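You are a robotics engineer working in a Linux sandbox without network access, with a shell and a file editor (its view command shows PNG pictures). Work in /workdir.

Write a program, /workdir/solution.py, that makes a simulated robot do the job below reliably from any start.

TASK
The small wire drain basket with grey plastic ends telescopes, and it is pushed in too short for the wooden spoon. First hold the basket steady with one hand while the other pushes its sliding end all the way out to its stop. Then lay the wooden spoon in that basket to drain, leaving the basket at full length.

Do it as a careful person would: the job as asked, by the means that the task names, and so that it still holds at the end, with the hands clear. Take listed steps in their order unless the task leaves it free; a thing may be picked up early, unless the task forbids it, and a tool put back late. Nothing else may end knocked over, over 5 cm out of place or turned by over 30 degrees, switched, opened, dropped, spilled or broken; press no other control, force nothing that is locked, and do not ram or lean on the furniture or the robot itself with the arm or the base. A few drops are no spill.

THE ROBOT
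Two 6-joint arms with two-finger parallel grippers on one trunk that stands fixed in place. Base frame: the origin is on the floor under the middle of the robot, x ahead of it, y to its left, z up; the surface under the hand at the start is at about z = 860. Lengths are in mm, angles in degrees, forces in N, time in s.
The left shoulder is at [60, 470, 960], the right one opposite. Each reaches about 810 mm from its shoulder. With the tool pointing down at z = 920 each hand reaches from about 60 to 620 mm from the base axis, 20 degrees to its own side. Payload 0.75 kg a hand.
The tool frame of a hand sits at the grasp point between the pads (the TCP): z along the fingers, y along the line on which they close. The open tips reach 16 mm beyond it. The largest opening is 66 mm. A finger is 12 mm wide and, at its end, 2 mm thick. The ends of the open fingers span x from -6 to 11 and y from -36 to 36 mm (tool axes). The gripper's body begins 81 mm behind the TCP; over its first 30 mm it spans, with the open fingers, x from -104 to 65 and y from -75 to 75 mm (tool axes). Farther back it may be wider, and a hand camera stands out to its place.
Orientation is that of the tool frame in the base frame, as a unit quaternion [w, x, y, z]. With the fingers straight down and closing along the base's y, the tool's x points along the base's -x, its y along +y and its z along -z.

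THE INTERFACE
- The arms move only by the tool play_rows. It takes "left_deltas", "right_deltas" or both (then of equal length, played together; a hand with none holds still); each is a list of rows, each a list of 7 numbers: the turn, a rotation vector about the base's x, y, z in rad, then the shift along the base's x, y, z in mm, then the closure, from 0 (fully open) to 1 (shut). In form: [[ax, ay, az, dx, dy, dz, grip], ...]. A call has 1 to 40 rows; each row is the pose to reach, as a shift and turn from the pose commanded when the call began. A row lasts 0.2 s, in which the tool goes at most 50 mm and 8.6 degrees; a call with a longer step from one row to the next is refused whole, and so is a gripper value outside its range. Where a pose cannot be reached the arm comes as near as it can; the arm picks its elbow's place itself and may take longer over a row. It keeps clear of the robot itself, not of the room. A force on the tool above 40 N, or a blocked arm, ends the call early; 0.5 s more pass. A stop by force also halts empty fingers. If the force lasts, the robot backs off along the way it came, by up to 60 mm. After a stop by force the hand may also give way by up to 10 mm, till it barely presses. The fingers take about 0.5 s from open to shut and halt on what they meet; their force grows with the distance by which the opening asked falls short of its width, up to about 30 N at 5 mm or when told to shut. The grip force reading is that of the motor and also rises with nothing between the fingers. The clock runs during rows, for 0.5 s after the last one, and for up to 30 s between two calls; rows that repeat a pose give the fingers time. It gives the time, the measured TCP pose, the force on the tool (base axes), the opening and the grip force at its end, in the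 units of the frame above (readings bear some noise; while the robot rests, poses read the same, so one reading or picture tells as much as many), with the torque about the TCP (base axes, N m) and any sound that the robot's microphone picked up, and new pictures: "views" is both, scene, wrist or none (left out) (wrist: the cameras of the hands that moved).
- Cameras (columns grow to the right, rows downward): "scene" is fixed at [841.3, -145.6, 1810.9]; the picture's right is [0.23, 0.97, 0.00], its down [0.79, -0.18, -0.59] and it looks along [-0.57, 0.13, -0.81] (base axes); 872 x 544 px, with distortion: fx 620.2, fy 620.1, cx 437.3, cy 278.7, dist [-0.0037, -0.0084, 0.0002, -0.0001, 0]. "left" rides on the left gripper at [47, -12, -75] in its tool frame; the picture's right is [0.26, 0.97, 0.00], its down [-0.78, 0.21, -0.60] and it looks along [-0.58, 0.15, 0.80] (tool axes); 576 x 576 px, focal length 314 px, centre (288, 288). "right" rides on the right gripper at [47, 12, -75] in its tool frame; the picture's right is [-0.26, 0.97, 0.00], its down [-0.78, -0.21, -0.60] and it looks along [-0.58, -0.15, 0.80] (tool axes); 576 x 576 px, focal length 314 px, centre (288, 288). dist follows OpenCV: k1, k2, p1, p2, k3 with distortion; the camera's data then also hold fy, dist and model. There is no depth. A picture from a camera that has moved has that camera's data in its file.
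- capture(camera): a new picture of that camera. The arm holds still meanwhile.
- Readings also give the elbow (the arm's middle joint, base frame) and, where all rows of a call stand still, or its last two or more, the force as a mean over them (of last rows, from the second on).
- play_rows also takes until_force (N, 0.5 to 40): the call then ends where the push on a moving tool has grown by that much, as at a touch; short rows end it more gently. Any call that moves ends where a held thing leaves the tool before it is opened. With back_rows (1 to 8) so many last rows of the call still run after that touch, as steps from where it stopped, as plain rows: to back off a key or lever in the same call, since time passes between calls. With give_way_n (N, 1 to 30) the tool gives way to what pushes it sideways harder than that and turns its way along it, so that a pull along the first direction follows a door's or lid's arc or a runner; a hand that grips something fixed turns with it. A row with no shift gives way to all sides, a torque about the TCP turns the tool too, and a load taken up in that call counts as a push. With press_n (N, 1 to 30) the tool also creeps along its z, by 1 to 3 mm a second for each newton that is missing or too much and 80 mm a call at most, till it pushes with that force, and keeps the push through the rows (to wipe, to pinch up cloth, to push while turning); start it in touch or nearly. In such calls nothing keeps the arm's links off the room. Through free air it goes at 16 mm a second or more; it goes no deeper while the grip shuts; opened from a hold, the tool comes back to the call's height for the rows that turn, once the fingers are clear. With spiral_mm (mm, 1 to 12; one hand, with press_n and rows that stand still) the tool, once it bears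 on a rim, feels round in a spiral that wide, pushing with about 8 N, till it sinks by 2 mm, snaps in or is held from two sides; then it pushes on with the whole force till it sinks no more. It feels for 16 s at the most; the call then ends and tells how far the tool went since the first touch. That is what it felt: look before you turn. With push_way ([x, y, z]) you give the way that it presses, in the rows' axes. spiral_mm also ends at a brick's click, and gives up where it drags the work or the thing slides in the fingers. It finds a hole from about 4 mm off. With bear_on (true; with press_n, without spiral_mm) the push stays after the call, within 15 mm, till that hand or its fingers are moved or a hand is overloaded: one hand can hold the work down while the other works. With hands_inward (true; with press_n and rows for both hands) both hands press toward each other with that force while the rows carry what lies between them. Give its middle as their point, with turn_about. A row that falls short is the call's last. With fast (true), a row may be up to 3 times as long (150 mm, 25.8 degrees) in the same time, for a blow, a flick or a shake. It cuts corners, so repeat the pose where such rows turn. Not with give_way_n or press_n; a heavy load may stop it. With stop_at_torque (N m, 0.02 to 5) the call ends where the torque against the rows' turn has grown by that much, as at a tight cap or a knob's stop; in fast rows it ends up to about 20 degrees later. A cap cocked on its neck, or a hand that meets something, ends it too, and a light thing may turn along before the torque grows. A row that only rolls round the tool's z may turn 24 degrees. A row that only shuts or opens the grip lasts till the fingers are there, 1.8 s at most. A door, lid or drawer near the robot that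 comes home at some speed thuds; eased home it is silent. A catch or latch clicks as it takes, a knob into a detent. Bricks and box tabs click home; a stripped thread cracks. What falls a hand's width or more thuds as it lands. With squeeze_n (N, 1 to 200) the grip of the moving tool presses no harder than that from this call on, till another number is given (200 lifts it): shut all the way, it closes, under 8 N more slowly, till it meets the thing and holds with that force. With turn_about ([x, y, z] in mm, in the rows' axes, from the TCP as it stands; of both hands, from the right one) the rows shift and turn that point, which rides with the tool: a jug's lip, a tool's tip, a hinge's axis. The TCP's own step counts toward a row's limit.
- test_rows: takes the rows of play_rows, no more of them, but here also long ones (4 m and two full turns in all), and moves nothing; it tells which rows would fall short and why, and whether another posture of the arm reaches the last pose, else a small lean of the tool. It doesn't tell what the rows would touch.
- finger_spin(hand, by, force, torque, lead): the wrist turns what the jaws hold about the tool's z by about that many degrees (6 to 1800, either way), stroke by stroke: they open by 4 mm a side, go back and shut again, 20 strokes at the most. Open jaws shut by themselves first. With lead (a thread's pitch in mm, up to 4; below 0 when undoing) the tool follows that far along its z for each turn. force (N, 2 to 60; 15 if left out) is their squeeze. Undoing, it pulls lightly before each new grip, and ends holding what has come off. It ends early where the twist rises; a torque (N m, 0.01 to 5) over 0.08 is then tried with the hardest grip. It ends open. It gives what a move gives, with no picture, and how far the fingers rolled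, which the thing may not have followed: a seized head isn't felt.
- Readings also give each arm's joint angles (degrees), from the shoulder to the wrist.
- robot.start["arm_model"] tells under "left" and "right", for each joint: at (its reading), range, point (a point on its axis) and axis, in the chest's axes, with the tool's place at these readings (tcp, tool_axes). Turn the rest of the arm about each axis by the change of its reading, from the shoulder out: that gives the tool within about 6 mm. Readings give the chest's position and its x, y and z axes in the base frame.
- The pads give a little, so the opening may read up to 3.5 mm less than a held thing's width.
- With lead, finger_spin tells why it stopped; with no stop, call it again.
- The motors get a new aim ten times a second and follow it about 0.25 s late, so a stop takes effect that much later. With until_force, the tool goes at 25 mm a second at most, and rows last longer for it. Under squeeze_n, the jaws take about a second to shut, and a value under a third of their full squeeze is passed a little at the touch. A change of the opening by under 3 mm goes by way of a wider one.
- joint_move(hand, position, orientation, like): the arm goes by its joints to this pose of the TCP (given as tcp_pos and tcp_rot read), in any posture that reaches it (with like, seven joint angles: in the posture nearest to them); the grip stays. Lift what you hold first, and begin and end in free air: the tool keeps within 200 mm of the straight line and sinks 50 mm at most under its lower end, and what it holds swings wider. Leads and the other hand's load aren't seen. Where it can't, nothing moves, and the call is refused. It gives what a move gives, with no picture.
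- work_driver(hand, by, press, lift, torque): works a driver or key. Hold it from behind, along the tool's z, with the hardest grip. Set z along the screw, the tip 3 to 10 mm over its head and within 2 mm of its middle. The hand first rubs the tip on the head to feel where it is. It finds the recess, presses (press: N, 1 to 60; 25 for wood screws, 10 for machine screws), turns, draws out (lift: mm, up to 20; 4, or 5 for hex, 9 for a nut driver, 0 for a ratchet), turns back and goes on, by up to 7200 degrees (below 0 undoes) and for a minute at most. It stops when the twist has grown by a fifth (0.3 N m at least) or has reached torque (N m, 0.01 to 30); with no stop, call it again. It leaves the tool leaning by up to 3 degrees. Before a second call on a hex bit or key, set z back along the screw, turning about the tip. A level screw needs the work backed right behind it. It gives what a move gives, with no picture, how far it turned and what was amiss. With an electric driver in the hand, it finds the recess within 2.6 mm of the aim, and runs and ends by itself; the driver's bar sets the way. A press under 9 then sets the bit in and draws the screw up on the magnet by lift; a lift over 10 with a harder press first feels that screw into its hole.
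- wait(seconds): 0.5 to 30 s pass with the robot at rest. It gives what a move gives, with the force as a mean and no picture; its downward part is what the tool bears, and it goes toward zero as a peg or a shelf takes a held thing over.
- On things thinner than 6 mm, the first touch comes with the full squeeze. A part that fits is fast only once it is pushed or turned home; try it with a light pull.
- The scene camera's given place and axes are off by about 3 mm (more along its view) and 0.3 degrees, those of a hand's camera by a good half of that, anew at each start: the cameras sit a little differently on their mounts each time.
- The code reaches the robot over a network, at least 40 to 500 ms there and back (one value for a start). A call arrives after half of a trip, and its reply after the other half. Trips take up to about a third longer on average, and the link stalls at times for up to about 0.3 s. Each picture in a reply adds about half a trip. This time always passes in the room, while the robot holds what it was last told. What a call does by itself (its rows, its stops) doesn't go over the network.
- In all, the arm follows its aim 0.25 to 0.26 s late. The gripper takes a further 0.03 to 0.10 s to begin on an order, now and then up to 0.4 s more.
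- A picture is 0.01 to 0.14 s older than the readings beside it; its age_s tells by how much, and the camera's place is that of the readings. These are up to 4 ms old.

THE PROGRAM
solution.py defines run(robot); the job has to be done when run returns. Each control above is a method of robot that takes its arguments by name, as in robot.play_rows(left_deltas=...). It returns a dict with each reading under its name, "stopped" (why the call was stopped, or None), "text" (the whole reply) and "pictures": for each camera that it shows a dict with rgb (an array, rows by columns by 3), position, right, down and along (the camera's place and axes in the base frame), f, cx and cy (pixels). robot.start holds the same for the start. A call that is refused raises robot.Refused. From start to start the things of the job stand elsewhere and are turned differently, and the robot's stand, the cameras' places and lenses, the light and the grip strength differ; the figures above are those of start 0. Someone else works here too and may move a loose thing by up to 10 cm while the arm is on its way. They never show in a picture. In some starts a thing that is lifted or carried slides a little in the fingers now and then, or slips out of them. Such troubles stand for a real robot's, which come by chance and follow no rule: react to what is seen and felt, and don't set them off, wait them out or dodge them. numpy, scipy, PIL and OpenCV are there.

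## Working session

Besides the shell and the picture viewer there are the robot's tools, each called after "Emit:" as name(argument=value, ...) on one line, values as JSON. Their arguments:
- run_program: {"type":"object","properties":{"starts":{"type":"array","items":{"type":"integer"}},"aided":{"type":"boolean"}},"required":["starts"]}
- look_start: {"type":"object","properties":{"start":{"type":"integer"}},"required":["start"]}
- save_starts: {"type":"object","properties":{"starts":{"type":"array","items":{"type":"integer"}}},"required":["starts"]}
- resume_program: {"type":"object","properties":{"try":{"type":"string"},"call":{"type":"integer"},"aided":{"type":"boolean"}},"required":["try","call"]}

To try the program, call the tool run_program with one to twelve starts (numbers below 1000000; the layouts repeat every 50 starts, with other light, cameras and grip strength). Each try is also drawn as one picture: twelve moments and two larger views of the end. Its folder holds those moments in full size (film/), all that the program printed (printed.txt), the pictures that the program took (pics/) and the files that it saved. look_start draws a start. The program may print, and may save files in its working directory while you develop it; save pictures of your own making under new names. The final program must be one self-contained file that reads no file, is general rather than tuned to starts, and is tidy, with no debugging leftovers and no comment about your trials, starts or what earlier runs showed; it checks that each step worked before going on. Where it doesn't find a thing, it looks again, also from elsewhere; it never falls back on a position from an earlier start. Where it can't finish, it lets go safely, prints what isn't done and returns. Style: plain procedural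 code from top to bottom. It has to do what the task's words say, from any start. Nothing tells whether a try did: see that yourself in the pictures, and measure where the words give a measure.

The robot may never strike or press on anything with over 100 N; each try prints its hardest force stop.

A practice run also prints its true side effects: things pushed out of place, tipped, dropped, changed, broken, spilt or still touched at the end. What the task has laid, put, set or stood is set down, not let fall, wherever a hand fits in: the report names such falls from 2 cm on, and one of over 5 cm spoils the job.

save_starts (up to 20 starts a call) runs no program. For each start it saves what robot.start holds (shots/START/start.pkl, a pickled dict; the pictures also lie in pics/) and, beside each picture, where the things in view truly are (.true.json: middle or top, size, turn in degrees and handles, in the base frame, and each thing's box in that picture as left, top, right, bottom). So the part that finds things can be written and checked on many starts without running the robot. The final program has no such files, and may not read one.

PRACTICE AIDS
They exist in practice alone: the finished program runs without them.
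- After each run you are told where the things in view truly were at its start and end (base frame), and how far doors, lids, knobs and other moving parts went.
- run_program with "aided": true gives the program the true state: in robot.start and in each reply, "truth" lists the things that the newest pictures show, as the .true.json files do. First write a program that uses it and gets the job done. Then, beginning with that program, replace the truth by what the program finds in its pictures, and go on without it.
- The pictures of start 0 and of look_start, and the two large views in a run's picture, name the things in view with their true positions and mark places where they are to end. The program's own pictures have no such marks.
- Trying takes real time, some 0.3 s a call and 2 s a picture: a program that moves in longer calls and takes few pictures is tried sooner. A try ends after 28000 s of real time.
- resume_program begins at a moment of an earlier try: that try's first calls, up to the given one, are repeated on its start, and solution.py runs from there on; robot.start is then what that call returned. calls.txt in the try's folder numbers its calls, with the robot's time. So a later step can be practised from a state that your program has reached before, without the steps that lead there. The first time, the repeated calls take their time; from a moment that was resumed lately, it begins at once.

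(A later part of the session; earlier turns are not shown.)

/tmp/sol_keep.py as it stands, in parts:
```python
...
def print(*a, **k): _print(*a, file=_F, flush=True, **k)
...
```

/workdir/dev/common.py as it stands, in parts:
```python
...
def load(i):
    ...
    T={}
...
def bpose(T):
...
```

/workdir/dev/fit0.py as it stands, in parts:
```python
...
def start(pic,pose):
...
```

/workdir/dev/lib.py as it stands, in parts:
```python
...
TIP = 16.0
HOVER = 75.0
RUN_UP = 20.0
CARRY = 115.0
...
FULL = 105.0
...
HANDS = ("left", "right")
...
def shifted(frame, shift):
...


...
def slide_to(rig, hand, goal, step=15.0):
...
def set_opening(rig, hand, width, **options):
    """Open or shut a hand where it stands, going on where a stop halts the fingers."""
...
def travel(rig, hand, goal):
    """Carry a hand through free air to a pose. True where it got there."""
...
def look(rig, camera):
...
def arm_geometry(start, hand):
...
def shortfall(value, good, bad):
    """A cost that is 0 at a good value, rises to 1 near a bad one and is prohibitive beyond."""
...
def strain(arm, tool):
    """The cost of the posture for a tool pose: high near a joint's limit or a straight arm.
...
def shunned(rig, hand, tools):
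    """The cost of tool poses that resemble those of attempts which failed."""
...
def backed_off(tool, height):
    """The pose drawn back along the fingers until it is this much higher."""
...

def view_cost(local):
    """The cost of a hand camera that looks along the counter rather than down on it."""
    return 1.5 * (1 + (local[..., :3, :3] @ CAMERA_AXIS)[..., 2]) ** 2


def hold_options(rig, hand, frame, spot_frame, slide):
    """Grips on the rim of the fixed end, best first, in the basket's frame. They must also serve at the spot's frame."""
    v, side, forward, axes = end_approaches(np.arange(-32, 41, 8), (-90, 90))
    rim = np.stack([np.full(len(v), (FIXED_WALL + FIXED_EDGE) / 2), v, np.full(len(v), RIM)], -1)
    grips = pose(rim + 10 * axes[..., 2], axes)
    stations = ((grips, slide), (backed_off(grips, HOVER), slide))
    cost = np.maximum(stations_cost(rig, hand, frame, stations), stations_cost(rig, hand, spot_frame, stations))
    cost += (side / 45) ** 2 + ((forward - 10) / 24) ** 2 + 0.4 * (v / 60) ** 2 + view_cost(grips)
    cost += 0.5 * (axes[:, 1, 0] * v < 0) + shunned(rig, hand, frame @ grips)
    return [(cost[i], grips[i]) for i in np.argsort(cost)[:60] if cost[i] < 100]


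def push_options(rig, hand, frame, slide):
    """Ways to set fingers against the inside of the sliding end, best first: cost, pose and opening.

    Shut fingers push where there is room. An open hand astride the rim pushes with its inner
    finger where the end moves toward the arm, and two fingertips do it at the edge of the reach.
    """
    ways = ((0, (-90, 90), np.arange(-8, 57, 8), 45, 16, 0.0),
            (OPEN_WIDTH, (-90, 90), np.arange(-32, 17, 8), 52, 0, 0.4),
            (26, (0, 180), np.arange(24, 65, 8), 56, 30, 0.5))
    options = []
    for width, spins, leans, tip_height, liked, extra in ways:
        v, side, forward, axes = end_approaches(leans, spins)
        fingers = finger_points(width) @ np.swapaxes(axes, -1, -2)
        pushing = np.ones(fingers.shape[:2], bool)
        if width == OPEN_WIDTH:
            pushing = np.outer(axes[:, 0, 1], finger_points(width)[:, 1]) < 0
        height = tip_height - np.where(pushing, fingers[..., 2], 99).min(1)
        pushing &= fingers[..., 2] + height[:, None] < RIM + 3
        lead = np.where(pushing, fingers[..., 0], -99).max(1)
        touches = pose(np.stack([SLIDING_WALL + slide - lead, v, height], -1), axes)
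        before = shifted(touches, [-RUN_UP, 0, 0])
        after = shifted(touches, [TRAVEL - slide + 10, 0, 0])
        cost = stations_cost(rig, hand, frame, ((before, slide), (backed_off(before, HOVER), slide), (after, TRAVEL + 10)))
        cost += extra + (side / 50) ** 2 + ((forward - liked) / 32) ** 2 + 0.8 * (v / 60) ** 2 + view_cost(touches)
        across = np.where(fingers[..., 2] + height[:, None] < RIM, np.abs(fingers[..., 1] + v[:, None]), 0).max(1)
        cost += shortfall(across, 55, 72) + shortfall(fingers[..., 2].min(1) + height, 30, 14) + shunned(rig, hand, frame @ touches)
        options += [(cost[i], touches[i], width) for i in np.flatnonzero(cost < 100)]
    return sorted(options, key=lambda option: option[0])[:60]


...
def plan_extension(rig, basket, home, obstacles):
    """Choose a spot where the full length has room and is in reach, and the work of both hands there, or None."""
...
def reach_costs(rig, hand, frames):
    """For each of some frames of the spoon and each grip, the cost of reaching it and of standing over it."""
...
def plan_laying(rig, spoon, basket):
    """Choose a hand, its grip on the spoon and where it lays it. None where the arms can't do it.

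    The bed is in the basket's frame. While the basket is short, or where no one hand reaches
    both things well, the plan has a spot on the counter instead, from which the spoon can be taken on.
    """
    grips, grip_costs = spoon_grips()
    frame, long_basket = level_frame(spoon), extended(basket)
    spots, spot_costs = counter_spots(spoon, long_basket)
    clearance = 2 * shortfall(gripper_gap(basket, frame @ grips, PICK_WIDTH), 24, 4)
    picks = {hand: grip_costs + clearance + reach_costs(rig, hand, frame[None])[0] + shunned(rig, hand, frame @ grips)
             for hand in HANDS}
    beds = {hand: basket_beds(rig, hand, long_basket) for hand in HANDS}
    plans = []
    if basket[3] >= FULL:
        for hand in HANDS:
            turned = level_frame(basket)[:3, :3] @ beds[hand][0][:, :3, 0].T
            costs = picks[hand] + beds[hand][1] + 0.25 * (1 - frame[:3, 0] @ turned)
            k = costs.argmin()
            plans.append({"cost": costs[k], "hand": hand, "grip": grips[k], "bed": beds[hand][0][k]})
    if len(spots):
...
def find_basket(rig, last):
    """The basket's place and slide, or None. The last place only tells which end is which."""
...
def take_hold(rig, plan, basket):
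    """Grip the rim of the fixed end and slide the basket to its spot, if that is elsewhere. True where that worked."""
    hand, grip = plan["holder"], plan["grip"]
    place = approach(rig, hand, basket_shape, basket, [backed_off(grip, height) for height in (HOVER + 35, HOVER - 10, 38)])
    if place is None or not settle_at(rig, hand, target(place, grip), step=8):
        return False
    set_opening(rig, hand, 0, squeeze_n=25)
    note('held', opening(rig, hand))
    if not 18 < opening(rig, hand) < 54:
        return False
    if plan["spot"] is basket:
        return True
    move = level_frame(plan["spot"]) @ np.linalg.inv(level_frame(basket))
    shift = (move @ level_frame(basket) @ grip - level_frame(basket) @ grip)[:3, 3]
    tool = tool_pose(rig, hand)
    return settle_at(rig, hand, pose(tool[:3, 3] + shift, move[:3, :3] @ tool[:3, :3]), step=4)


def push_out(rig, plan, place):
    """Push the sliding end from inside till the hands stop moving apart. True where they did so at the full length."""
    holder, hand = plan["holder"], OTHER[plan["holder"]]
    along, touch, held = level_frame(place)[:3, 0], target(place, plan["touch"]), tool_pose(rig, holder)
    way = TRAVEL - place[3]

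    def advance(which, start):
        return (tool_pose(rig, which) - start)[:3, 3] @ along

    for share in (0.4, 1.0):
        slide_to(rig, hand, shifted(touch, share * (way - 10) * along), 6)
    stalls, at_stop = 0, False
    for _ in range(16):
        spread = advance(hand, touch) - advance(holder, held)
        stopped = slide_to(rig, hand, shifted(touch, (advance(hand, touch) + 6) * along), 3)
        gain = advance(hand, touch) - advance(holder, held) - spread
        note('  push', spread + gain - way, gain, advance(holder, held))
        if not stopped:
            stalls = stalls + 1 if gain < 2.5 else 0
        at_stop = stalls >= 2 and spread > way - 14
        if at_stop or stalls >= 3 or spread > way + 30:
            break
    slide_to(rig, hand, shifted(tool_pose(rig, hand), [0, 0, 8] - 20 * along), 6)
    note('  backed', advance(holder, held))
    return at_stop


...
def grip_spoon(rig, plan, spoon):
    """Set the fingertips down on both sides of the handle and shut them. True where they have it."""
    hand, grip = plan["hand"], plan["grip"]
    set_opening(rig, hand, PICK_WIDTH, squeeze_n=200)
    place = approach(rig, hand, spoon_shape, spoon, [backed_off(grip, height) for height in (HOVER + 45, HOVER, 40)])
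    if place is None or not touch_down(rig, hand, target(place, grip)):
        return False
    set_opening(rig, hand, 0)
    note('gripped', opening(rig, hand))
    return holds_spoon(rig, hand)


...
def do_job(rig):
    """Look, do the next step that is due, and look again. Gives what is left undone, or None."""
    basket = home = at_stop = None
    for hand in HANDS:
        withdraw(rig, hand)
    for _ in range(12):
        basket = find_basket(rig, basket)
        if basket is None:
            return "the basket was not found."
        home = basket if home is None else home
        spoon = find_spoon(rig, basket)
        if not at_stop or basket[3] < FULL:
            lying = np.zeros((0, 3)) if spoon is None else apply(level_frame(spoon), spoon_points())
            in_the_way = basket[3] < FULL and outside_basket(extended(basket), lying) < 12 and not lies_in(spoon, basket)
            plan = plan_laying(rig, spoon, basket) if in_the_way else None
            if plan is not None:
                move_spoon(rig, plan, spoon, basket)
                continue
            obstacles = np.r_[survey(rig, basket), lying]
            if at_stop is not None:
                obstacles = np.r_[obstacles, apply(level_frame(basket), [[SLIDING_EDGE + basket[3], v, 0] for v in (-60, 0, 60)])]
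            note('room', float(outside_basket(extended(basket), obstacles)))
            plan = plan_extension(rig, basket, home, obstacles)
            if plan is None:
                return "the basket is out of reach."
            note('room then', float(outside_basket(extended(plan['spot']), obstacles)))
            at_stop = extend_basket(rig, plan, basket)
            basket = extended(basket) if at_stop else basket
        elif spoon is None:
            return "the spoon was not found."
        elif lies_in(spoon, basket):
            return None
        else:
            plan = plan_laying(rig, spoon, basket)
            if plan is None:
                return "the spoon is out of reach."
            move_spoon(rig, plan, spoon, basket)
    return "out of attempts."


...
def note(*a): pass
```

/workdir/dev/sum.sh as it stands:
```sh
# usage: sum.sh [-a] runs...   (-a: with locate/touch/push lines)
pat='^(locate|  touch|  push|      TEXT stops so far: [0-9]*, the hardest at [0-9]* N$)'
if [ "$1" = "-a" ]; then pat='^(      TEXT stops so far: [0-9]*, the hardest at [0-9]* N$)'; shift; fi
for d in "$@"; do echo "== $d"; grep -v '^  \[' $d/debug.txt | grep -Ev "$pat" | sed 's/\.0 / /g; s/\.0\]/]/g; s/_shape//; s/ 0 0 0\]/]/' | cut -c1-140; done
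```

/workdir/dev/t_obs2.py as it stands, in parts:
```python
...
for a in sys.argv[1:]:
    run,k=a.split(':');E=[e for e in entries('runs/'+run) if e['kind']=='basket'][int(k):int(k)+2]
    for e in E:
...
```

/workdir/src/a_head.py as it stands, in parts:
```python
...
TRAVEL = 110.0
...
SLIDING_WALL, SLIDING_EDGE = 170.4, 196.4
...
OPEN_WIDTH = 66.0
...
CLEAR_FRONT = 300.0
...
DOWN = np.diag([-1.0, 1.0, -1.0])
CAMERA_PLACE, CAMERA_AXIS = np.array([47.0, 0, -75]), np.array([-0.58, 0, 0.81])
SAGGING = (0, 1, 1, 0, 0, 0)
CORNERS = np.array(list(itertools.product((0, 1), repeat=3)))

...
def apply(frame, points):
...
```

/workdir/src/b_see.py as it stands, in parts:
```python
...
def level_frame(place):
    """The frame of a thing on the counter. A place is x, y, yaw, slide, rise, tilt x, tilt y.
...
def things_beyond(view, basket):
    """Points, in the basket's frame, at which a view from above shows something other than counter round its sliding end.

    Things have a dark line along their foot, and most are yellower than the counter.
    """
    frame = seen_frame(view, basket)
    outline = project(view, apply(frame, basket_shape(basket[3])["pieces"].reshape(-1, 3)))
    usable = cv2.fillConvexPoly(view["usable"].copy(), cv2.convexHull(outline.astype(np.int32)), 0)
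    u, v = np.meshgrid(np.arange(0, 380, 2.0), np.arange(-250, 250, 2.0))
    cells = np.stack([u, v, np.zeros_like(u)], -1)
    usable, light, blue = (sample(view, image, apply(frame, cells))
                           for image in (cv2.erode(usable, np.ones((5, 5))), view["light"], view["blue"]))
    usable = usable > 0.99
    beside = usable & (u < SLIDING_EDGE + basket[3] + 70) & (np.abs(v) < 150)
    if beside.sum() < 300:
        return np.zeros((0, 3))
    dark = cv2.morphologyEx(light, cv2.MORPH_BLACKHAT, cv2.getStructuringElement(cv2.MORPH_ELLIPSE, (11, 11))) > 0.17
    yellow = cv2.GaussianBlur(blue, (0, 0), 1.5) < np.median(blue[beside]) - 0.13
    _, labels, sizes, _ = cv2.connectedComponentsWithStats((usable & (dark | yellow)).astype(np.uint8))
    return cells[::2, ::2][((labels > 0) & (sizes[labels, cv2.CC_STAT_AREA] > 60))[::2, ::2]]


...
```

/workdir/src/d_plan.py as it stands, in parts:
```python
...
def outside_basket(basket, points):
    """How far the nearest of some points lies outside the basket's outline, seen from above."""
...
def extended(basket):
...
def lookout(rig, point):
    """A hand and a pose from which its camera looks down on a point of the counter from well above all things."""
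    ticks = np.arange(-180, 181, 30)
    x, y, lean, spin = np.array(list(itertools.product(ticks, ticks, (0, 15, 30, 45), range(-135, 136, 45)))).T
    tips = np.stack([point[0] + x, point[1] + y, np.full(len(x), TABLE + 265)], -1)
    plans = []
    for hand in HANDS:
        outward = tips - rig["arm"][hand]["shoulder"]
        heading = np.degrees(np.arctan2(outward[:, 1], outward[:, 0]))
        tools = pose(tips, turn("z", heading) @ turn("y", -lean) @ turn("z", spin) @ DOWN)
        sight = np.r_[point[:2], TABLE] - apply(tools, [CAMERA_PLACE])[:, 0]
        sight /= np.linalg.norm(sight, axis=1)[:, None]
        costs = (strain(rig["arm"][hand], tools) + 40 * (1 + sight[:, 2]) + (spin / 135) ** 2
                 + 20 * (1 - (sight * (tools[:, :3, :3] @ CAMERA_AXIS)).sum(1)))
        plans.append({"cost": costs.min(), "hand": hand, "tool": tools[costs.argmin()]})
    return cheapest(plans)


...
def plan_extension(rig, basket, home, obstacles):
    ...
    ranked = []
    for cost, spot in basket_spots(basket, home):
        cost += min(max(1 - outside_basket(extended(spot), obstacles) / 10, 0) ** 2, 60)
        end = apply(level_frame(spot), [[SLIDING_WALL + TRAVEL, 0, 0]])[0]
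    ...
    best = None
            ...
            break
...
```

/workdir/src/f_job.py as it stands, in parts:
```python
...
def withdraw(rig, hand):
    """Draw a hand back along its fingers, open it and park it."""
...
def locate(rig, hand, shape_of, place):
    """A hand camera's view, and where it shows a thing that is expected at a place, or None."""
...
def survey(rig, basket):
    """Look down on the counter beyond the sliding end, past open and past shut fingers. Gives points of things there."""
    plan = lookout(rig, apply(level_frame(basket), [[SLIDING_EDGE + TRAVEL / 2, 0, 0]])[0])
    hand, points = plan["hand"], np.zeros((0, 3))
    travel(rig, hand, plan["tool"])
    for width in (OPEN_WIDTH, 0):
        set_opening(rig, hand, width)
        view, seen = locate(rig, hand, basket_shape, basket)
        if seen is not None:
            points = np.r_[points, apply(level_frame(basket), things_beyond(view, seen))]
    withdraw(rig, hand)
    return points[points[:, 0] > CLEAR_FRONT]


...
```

```bash
cd /workdir; cp -r src src_015; python3 - <<'EOF'
import re
def sub(f,a,b):
    s=open(f).read(); assert s.count(a)==1,(f,a,s.count(a)); open(f,'w').write(s.replace(a,b))
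sub('src/b_see.py','''    dark = cv2.morphologyEx(light, cv2.MORPH_BLACKHAT, cv2.getStructuringElement(cv2.MORPH_ELLIPSE, (11, 11))) > 0.17
''','''    dark = cv2.morphologyEx(light * usable, cv2.MORPH_BLACKHAT, cv2.getStructuringElement(cv2.MORPH_ELLIPSE, (11, 11))) > 0.17
''')
sub('src/d_plan.py','''    x, y, lean, spin = np.array(list(itertools.product(ticks, ticks, (0, 15, 30, 45), range(-135, 136, 45)))).T''','''    x, y, lean, spin = np.array(list(itertools.product(ticks, ticks, (0, 15, 30, 45), range(-135, 136, 15)))).T''')
sub('src/d_plan.py','''+ 20 * (1 - (sight * (tools[:, :3, :3] @ CAMERA_AXIS)).sum(1)))''','''+ 40 * (1 - (sight * (tools[:, :3, :3] @ CLEAR_SIGHT)).sum(1)))''')
sub('src/a_head.py','''CAMERA_PLACE, CAMERA_AXIS = np.array([47.0, 0, -75]), np.array([-0.58, 0, 0.81])
''','''CAMERA_PLACE, CAMERA_AXIS = np.array([47.0, 0, -75]), np.array([-0.58, 0, 0.81])
CLEAR_SIGHT = np.array([-0.42, 0, 0.907])
''')
sub('src/f_job.py','''    """Look down on the counter beyond the sliding end, past open and past shut fingers. Gives points of things there."""
    plan = lookout(rig, apply(level_frame(basket), [[SLIDING_EDGE + TRAVEL / 2, 0, 0]])[0])
    hand, points = plan["hand"], np.zeros((0, 3))
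    travel(rig, hand, plan["tool"])
    for width in (OPEN_WIDTH, 0):
        set_opening(rig, hand, width)
        view, seen = locate(rig, hand, basket_shape, basket)
        if seen is not None:
            points = np.r_[points, apply(level_frame(basket), things_beyond(view, seen))]
    withdraw(rig, hand)
    return points[points[:, 0] > CLEAR_FRONT]
''','''    """Look down on the counter beyond the sliding end. Gives points of the things that stand there."""
    plan = lookout(rig, apply(level_frame(basket), [[SLIDING_EDGE + TRAVEL / 2, 0, 0]])[0])
    if plan is None:
        return np.zeros((0, 3))
    travel(rig, plan["hand"], plan["tool"])
    view, seen = locate(rig, plan["hand"], basket_shape, basket)
    withdraw(rig, plan["hand"])
    points = np.zeros((0, 3)) if seen is None else apply(level_frame(basket), things_beyond(view, seen))
    return points[points[:, 0] > CLEAR_FRONT]
''')
sub('src/d_plan.py','''        cost += min(max(1 - outside_basket(extended(spot), obstacles) / 10, 0) ** 2, 60)''','''        cost += min((max(16 - outside_basket(extended(spot), obstacles), 0) / 8) ** 2, 60)''')
EOF
sh dev/mk.sh; cat dev/t_ext.py; grep -A14 "^extend" runs/015_start8/debug.txt | head -5; sh dev/sum.sh -a runs/015_start8 runs/015_start24 | grep -E "push|backed|==|STOP|stop"
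```

```text
import sys,time; sys.path.insert(0,'dev')
from views import *
for i in (19,24,27,4,32,8,29,38)[int(sys.argv[1])::2]:
    E=entries(f'runs/013_start{i}');e=E[-1];V=viewof(e);b=E[0]['place'];s,T=load(i)
    rig={'arm':{h:arm_geometry(s,h) for h in HANDS},'failed':{h:[] for h in HANDS}}
    P=apply(level_frame(b),things_beyond(V,e['place']));P=P[P[:,0]>300];t0=time.time()
    p=plan_extension(rig,b,b,P)
    print(i,len(P),'room',round(outside_basket(extended(b),P)),end=' ')
    if p is None: print('NONE',time.time()-t0);continue
    print('->',round(outside_basket(extended(p['spot']),P)),(p['spot']-b)[:3].round(),'cost',round(p['cost'],1),p['holder'],p['width'],round(time.time()-t0,1))
extend right 7.41 26 [-24.0 0.0 7.0] 
  [16] t=36.6 r n=21 d=[ 68 492 -84] pos=[365.1, 20.3, 1043.1] F=[-4 -6  2] w=66.2  
  [17] t=37.4 r n=1 d=[0 2 5] pos=[364.7, 21.5, 1045.7] F=[ -9 -13  -5] w=66.2  
locate right basket_shape [496.7 219.2 12.2 0.3 -1.9 1.7 2.4] 0.82 
  [19] t=40.4 r n=3 d=[ 21  54 -46] pos=[384.5, 74.2, 997.4] F=[ -9 -13  -1] w=66.2  
== runs/015_start8
  push -9.38 5.24 5.22  | B415,245,8,100 S296,-61,869,-99,0
  push -4.04 5.34 6.01  | B416,244,7,105 S296,-61,869,-99,0
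  push 1.49 5.54 6.78  | B418,244,7,110 S296,-61,869,-99,0
  push 1.69 0.20 10.06  | B421,242,7,110 S296,-61,869,-99,0
      TEXT stopped in row 3 (left hand): the force on the tool passed its limit at 40 N (the readings are from after the stop); the commande
  push 1.38 -0.31 12.89  | B424,241,7,110 S296,-61,869,-99,0
  push 1.66 0.28 14.52  | B426,240,7,110 S296,-61,869,-99,0
  backed 14.98  | B427,240,7,110 S296,-61,869,-99,0
== runs/015_start24
  push -4.64 5.94 -0.09  | B339,235,-29,101 S274,-185,869,-75,0
  push 1.63 6.28 -0.09  | B339,235,-29,108 S274,-185,869,-75,0
  push 4.57 2.94 1.59  | B341,235,-30,110 S274,-185,869,-75,0
  push 4.93 0.36 6.39  | B345,232,-30,110 S274,-185,869,-75,0
      TEXT stopped in row 3 (left hand): the force on the tool passed its limit at 40 N (the readings are from after the stop); the commande
  push 5.12 0.19 8.39  | B347,232,-30,110 S274,-185,869,-75,0
      TEXT stopped in row 3 (left hand): the force on the tool passed its limit at 40 N (the readings are from after the stop); the commande
  push 5.21 0.08 8.44 
      TEXT stopped in row 3 (left hand): the force on the tool passed its limit at 40 N (the readings are from after the stop); the commande
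  push 5.06 -0.14 8.35 
      TEXT stopped in row 3 (left hand): the force on the tool passed its limit at 40 N (the readings are from after the stop); the commande
  push 4.97 -0.09 8.84  | B348,231,-30,110 S274,-185,869,-75,0
      TEXT stopped in row 3 (left hand): the force on the tool passed its limit at 40 N (the readings are from after the stop); the commande
  push 4.94 -0.03 9.69 
  push 5.25 0.30 10.22  | B349,231,-30,110 S274,-185,869,-75,0
  backed 10.00 
```

```bash
cd /workdir; export OMP_NUM_THREADS=1; sed -i 's/\[int(k):int(k)+2\]/[int(k):int(k)+1]/' dev/t_obs2.py; python3 dev/t_obs2.py 015_start5:0 015_start4:0 015_start8:0 014_start32:0 014_start19:0 014_start27:0 015_start24:0 015_start26:0 015_start3:0 015_start14:0 015_start15:0 015_start23:0
```

```text
015_start5 0.95 [ 494.4  228.7 -105.    -0.    -7.7   -0.3   -0.1]
015_start4 0.94 [458.2 142.5 -78.3  -0.2  -3.1   0.4  -2.1]
015_start8 0.91 [492.1 221.9  13.5   0.3  -7.9   0.6   0.9]
014_start32 0.89 [401.4 190.   30.7   0.   -5.   -2.6   1. ]
014_start19 0.94 [415.  100.4 -32.9   0.6  -4.4   1.    1.8]
014_start27 0.87 [454.5 124.6   7.4  -0.1  -5.4   1.1  -1.1]
015_start24 0.83 [398.8 237.4 -28.7   0.2 -21.   -3.3   6.3]
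015_start26 0.93 [478.4 107.4 128.4  -0.3  -3.2  -0.2  -1.1]
015_start3 0.95 [ 438.3  178.8 -174.1    0.2   -9.2    1.    -0.2]
015_start14 0.94 [ 462.1   74.4 -107.7    0.    -0.4    5.4    0.1]
015_start15 0.92 [507.6  42.5 174.9  -0.    2.4   0.4  -5.1]
015_start23 0.91 [ 448.9   24.4 -132.9   -0.8   -7.2   -0.4   -1.5]
```

View /workdir/dev/m0.png

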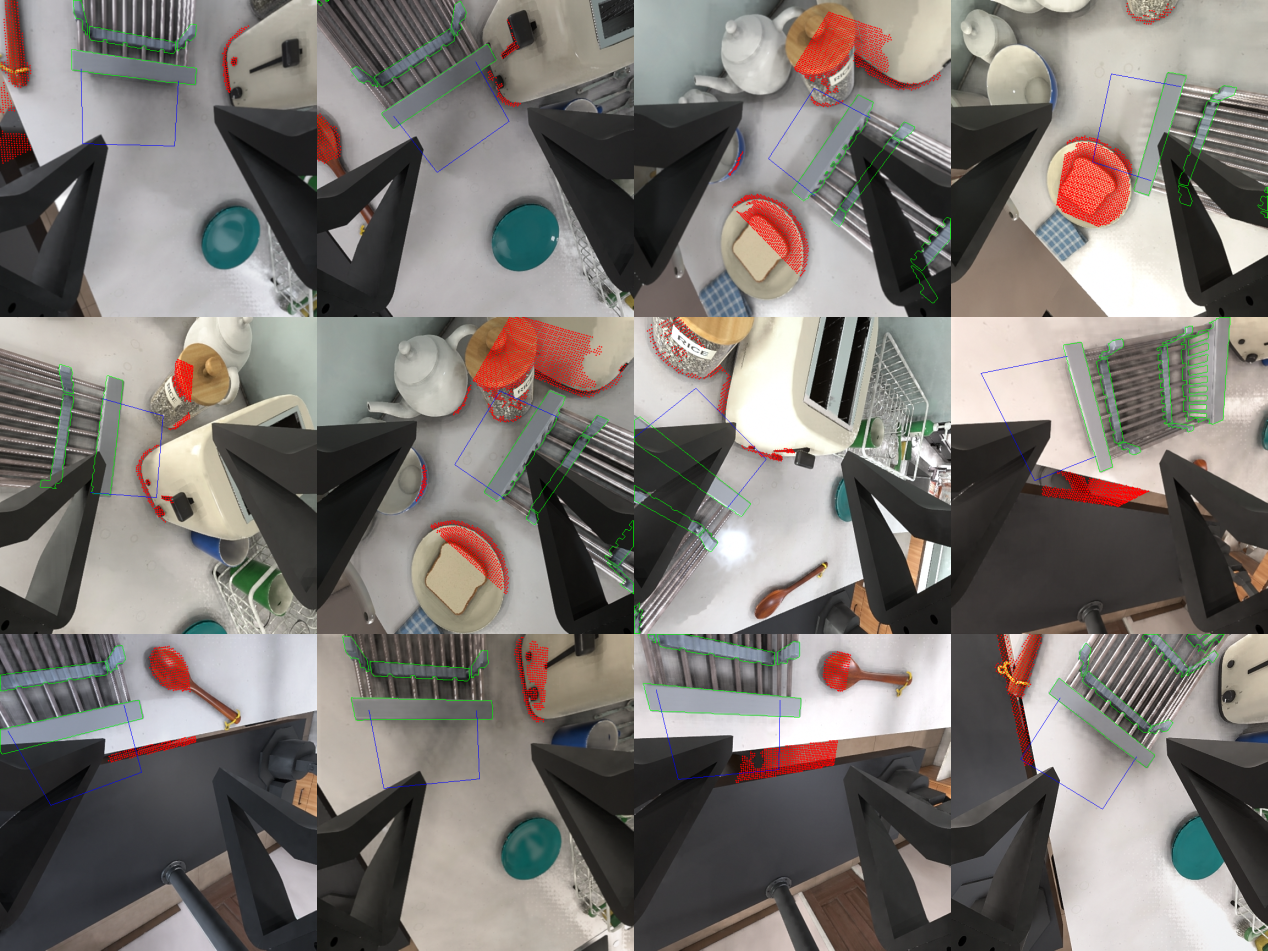

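```bash
cd /workdir; cat dev/common.py dev/t_lay.py dev/t_plan.py dev/t_scene.py; python3 - <<'EOF'
import pickle
s=pickle.load(open('shots/0/start.pkl','rb'))
print(s['arm_model']['left']['range'], s['arm_model']['right']['range'])
EOF
grep -n "joints allow\|fell short\|limit" runs/015_start15/printed.txt runs/015_start15/calls.txt | head
```

```text
import json,pickle,numpy as np,cv2
def load(i):
    s=pickle.load(open(f'/workdir/shots/{i}/start.pkl','rb'))
    T={}
    for c in ['scene','left','right']:
        for t in json.load(open(f'/workdir/shots/{i}/pics/000_{c}.true.json'))['things']:
            T.setdefault(t['name']+('_top' if 'top' in t else ''),t)
    return s,T
def proj(p,P):
    P=np.asarray(P,float)-p['position']
    x=P@p['right'];y=P@p['down'];z=P@p['along']
    x=x/z;y=y/z
    if p.get('dist') is not None:
        k1,k2,p1,p2,k3=p['dist'];r2=x*x+y*y
        k=1+k1*r2+k2*r2*r2+k3*r2**3
        x,y=x*k+2*p1*x*y+p2*(r2+2*x*x),y*k+p1*(r2+2*y*y)+2*p2*x*y
    return np.stack([p['cx']+p['f']*x,p['cy']+p.get('fy',p['f'])*y],-1)
def bpose(T):
    e=T['drain basket sliding end'];b=T['drain basket']
    d=np.array(e['handles'][0])-np.array(b['centre'])
    y=np.mean([np.arctan2(d[1],d[0])*1, np.arctan2(d[1],d[0])+((np.radians(b['yaw'])-np.arctan2(d[1],d[0])+np.pi)%(2*np.pi)-np.pi)])
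    return np.array([b['centre'][0],b['centre'][1],y])
def bworld(pose,P,z0=860):
    P=np.asarray(P,float);c,s=np.cos(pose[2]),np.sin(pose[2])
    return np.stack([pose[0]+c*P[...,0]-s*P[...,1],pose[1]+s*P[...,0]+c*P[...,1],z0+P[...,2]],-1)
import sys,time; sys.path.insert(0,'dev')
from common import *
from lib import *
for i in range(int(sys.argv[1]),40,2):
    s,T=load(i);tr=bpose(T);t=T['wooden spoon']
    rig={'arm':{h:arm_geometry(s,h) for h in HANDS}}
    b=np.array([tr[0],tr[1],np.degrees(tr[2]),0,0,0,0]);sp=np.array([*t['centre'][:2],t['yaw'],0,0,0,0])
    t0=time.time();p=plan_extension(rig,b+[8,0,0,0,0,0,0],0)
    if p is None or p['cost']>4: print(i,'EXT',b[:3].round(),[(lambda p:p and (round(p['cost'],1),p['width']))(plan_extension(rig,b+[8,0,0,0,0,0,0],d)) for d in (0,15,30)],round(time.time()-t0,1))
    b[3]=110;t0=time.time()
    p=plan_laying(rig,sp,b);mid=apply(level_frame(b),[[98,0,0]])[0][:2]
    pre=f"{i} b{mid.round().astype(int)} {b[2]:.0f} s{sp[:3].astype(int)} out {outside_basket(b,apply(level_frame(sp),spoon_points())):.0f}"
    if p is None: print(pre,'NONE',round(time.time()-t0,1));continue
    g=p['grip'];B=p.get('bed',p.get('spot'));e=Rotation.from_matrix(B[:3,:3]).as_euler('ZYX',degrees=True)
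    if p['cost']>2.5: print(pre,f"{p['cost']:.1f}",'bed' in p,p['hand'][0],'u',round((g[:3,3]+16*g[:3,2])[0]),'tilt',round(np.degrees(np.arcsin(g[0,2]))),B[:2,3],e.round()[[0,2]],round(time.time()-t0,1))
import sys,time; sys.path.insert(0,'dev')
from common import *
from lib import *
def desc(g):
    z=g[:3,2];side=np.degrees(np.arcsin(z[1]));fw=np.degrees(np.arctan2(z[0],-z[2]))
    return f'v{g[1,3]:4.0f} s{side:4.0f} f{fw:4.0f} cam{np.sign(g[1,0]):2.0f}'
for i in range(40):
    s,T=load(i);tr=bpose(T);t0=time.time()
    rig={'arm':{h:arm_geometry(s,h) for h in HANDS}}
    if i==0:
        for h in HANDS:
            t=pose(s[h+'_tcp_pos'],Rotation.from_quat(s[h+'_tcp_rot'],scalar_first=True).as_matrix());q=joints_for(rig['arm'][h],t);print(rig['arm'][h],q,np.abs(links_for(rig['arm'][h],q)[1]-t).max())
    b=np.array([tr[0],tr[1],np.degrees(tr[2]),0,0,0,0])
    p=plan_extension(rig,b)
    if p and p['cost']<2.5: continue
    if p is None: print(i,b[:3].round(),'NONE');continue
    F=level_frame(b);h=p['holder'];o=OTHER[h]
    print(i,b[:3].round(),f"{p['cost']:.1f}",h[0],desc(p['grip']),'|',desc(p['touch']),p['width'],'bend',joints_for(rig['arm'][h],F@p['grip'])[2].round(),joints_for(rig['arm'][o],F@p['touch'])[2].round(),joints_for(rig['arm'][o],F@shifted(p['touch'],[110,0,0]))[2].round(),'gap',round(arms_gap(rig,{h:F@p['grip'],o:F@p['touch']})),'over',[round(overhang(rig,F,apply(F@p[k],body_points()))) for k in('grip','touch')],round(time.time()-t0,1))
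import sys,time; sys.path.insert(0,'dev')
from common import *
from lib import *
R=[]
for i in range(int(sys.argv[1]),40,2):
    s,T=load(i);tr=bpose(T);t0=time.time();V=make_view(s['pictures']['scene'])
    b,m=search_basket(V,[0.0],None);t1=time.time();sp,ms=search_spoon(V);t=T['wooden spoon']
    R.append([i,*(b[:2]-tr[:2]),wrap(b[2]-np.degrees(tr[2])),m*100,b[3],*(sp[:2]-t['centre'][:2]),wrap(sp[2]-t['yaw']),ms*100,t1-t0,time.time()-t1])
R=np.array(R);np.set_printoptions(suppress=True,linewidth=200)
print(R.min(0).round(1),R.max(0).round(1),sep='\n');print(R[(R[:,9]<85)|(R[:,4]<68)].round())
[[-175.0, 175.0], [-104.0, 70.0], [0.0, 0.0], [2.0, 178.0], [-175.0, 175.0], [-105.0, 126.0], [-175.0, 175.0]] [[-175.0, 175.0], [-104.0, 70.0], [0.0, 0.0], [2.0, 178.0], [-175.0, 175.0], [-105.0, 126.0], [-175.0, 175.0]]
```

```bash
cd /workdir; python3 - <<'EOF'
def sub(f,a,b):
    s=open(f).read(); assert s.count(a)==1,(f,a,s.count(a)); open(f,'w').write(s.replace(a,b))
sub('src/f_job.py','''        spread = advance(hand, touch) - advance(holder, held)
        stopped = slide_to(rig, hand, shifted(touch, (advance(hand, touch) + 6) * along), 3)
        gain = advance(hand, touch) - advance(holder, held) - spread
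        note('  push', spread + gain - way, gain, advance(holder, held))
        if not stopped:
            stalls = stalls + 1 if gain < 2.5 else 0
        at_stop = stalls >= 2 and spread > way - 14
''','''        pushed, dragged = advance(hand, touch), advance(holder, held)
        stopped = slide_to(rig, hand, shifted(touch, (pushed + 6) * along), 3)
        spread, drag = advance(hand, touch) - advance(holder, held), advance(holder, held) - dragged
        note('  push', spread - way, spread - (pushed - dragged), advance(holder, held))
        if spread > pushed - dragged + 2.5:
            stalls = 0
        else:
            stalls += 2 if drag > 1.5 and way > 30 else 0.5 if stopped else 1
        at_stop = stalls >= 1.5 and spread > way - 14
''')
sub('src/f_job.py','''    """Push the sliding end from inside till the hands stop moving apart. True where they did so at the full length."""
''','''    """Push the sliding end from inside till the hands stop moving apart. True where they did so at the full length.

    The surest sign of the stop is that the holding hand is dragged along. A stop on force is
    the weakest, since the joints' friction can set it off.
    """
''')
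sub('src/f_job.py','''        if at_stop or stalls >= 3 or spread > way + 30:''','''        if at_stop or stalls >= 4 or spread > way + 30:''')
sub('src/e_plan2.py','''    picks = {hand: grip_costs + clearance + reach_costs(rig, hand, frame[None])[0] + shunned(rig, hand, frame @ grips)
             for hand in HANDS}
''','''    picks = {hand: grip_costs + clearance + reach_costs(rig, hand, frame[None])[0] + shunned(rig, hand, frame @ grips)
             + first_look_cost(rig, hand, frame @ grips) for hand in HANDS}
''')
sub('src/d_plan.py','''def view_cost(local):''','''def first_look_cost(rig, hand, tools):
    """The cost of standing high over some poses for a first look. Falling short there does little harm."""
    return np.minimum(strain(rig["arm"][hand], backed_off(tools, FIRST_LOOK)), 2) / 2


def view_cost(local):''')
sub('src/d_plan.py','''    cost += 0.5 * (axes[:, 1, 0] * v < 0) + shunned(rig, hand, frame @ grips)''','''    cost += 0.5 * (axes[:, 1, 0] * v < 0) + shunned(rig, hand, frame @ grips) + first_look_cost(rig, hand, frame @ grips)''')
sub('src/d_plan.py','''        cost += shortfall(across, 55, 72) + shortfall(fingers[..., 2].min(1) + height, 30, 14) + shunned(rig, hand, frame @ touches)''','''        cost += shortfall(across, 55, 72) + shortfall(fingers[..., 2].min(1) + height, 30, 14)
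        cost += shunned(rig, hand, frame @ touches) + first_look_cost(rig, hand, frame @ before)''')
sub('src/a_head.py','''HOVER = 75.0
''','''FIRST_LOOK, HOVER = 112.0, 75.0
''')
s=open('src/f_job.py').read().replace('HOVER + 35','FIRST_LOOK').replace('HOVER + 45','FIRST_LOOK');open('src/f_job.py','w').write(s)
sub('src/f_job.py','''    basket = home = at_stop = None
    for hand in HANDS:
        withdraw(rig, hand)
    for _ in range(12):
        basket = find_basket(rig, basket)
        if basket is None:
            return "the basket was not found."
''','''    basket = home = at_stop = None
    due = both_steps = "extending the basket and laying the spoon in it"
    for hand in HANDS:
        withdraw(rig, hand)
    for _ in range(14):
        basket = find_basket(rig, basket)
        if basket is None:
            return f"{due}. The basket was not found."
        due = "laying the spoon in the basket" if at_stop and basket[3] >= FULL else both_steps
''')
sub('src/f_job.py','''        if not at_stop or basket[3] < FULL:
''','''        if due == both_steps:
''')
sub('src/f_job.py','''"the basket is out of reach."''','''f"{due}. The basket is out of reach."''')
sub('src/f_job.py','''"the spoon was not found."''','''f"{due}. The spoon was not found."''')
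sub('src/f_job.py','''"the spoon is out of reach."''','''f"{due}. The spoon is out of reach."''')
sub('src/f_job.py','''"out of attempts."''','''f"{due}. All attempts are used up."''')
EOF
sh dev/mk.sh; export OMP_NUM_THREADS=1; (python3 dev/t_ext.py 0 & python3 dev/t_ext.py 1; wait)
cat > dev/t_all.py <<'EOF'
import sys,time; sys.path.insert(0,'dev')
from common import *
from lib import *
out=[]
for i in range(int(sys.argv[1]),40,2):
    s,T=load(i);tr=bpose(T);t=T['wooden spoon']
    rig={'arm':{h:arm_geometry(s,h) for h in HANDS},'failed':{h:[] for h in HANDS}}
    b=np.array([tr[0],tr[1],np.degrees(tr[2]),0,0,0,0]);sp=np.array([*t['centre'][:2],t['yaw'],0,0,0,0])
    lo=lookout(rig, apply(level_frame(b), [[SLIDING_EDGE + TRAVEL / 2, 0, 0]])[0])
    p=plan_extension(rig,b,b,np.zeros((0,3)));q=plan_laying(rig,sp,extended(p['spot'])) if p else None
    out.append(f"{i}:{lo['cost']:.1f}/{p['cost'] if p else -1:.1f}/{q['cost'] if q else -1:.1f}{'' if q and 'bed' in q else 's'}")
print(' '.join(out))
EOF
(python3 dev/t_all.py 0 & python3 dev/t_all.py 1; wait)
```

```text
24 294 room -14 -> 17 [-36.   0.   0.] cost 7.8 right 0 2.5
4 153 room 9 -> 9 [0. 0. 0.] cost 1.7 left 66.0 0.4
8 2251 room -23 -> 15 [-24.   0.   7.] cost 7.4 right 26 1.7
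38 197 room 61 -> 61 [0. 0. 0.] cost 1.7 right 0 0.3
19 517 room -50 -> 0 [-24.  12.  21.] cost 14.5 right 26 3.1
27 2481 room -51 -> 19 [-24.  12.  14.] cost 4.9 right 26 0.4
32 1968 room -47 -> 13 [  0.   0. -14.] cost 4.2 right 26 2.4
29 1954 room -19 -> 22 [-24.   0.   7.] cost 5.1 right 26 0.2
0:1.9/1.5/0.8 2:5.4/5.2/5.5 4:2.5/0.9/1.2 6:2.0/0.4/0.4 8:4.6/7.9/0.6 10:2.0/0.9/3.8 12:1.9/2.9/0.5 14:2.0/0.8/-1.0s 16:2.0/0.4/1.2 18:2.4/0.9/1.1 20:1.9/0.8/1.5 22:4.5/13.4/1.6 24:3.7/6.1/3.0s 26:1.9/1.4/4.9s 28:2.0/0.5/0.7 30:2.2/0.5/2.3 32:2.4/1.9/1.5 34:2.4/0.9/1.3 36:2.3/1.0/4.1 38:3.2/1.7/4.6
1:2.3/0.9/4.4 3:1.9/4.8/2.0 5:2.5/4.5/2.8 7:2.1/0.9/4.4 9:2.0/0.7/2.3 11:2.2/1.6/0.5 13:2.0/0.4/1.4 15:1.9/6.2/5.8 17:1.9/4.1/2.0 19:4.9/3.7/3.7s 21:1.9/0.4/0.5 23:1.9/1.2/10.0 25:1.9/0.3/2.9s 27:4.9/5.2/5.5s 29:4.9/5.0/4.1s 31:2.0/2.6/2.8 33:2.6/2.0/2.1 35:2.3/1.0/3.5 37:1.9/5.2/3.7 39:2.5/0.9/3.5
```

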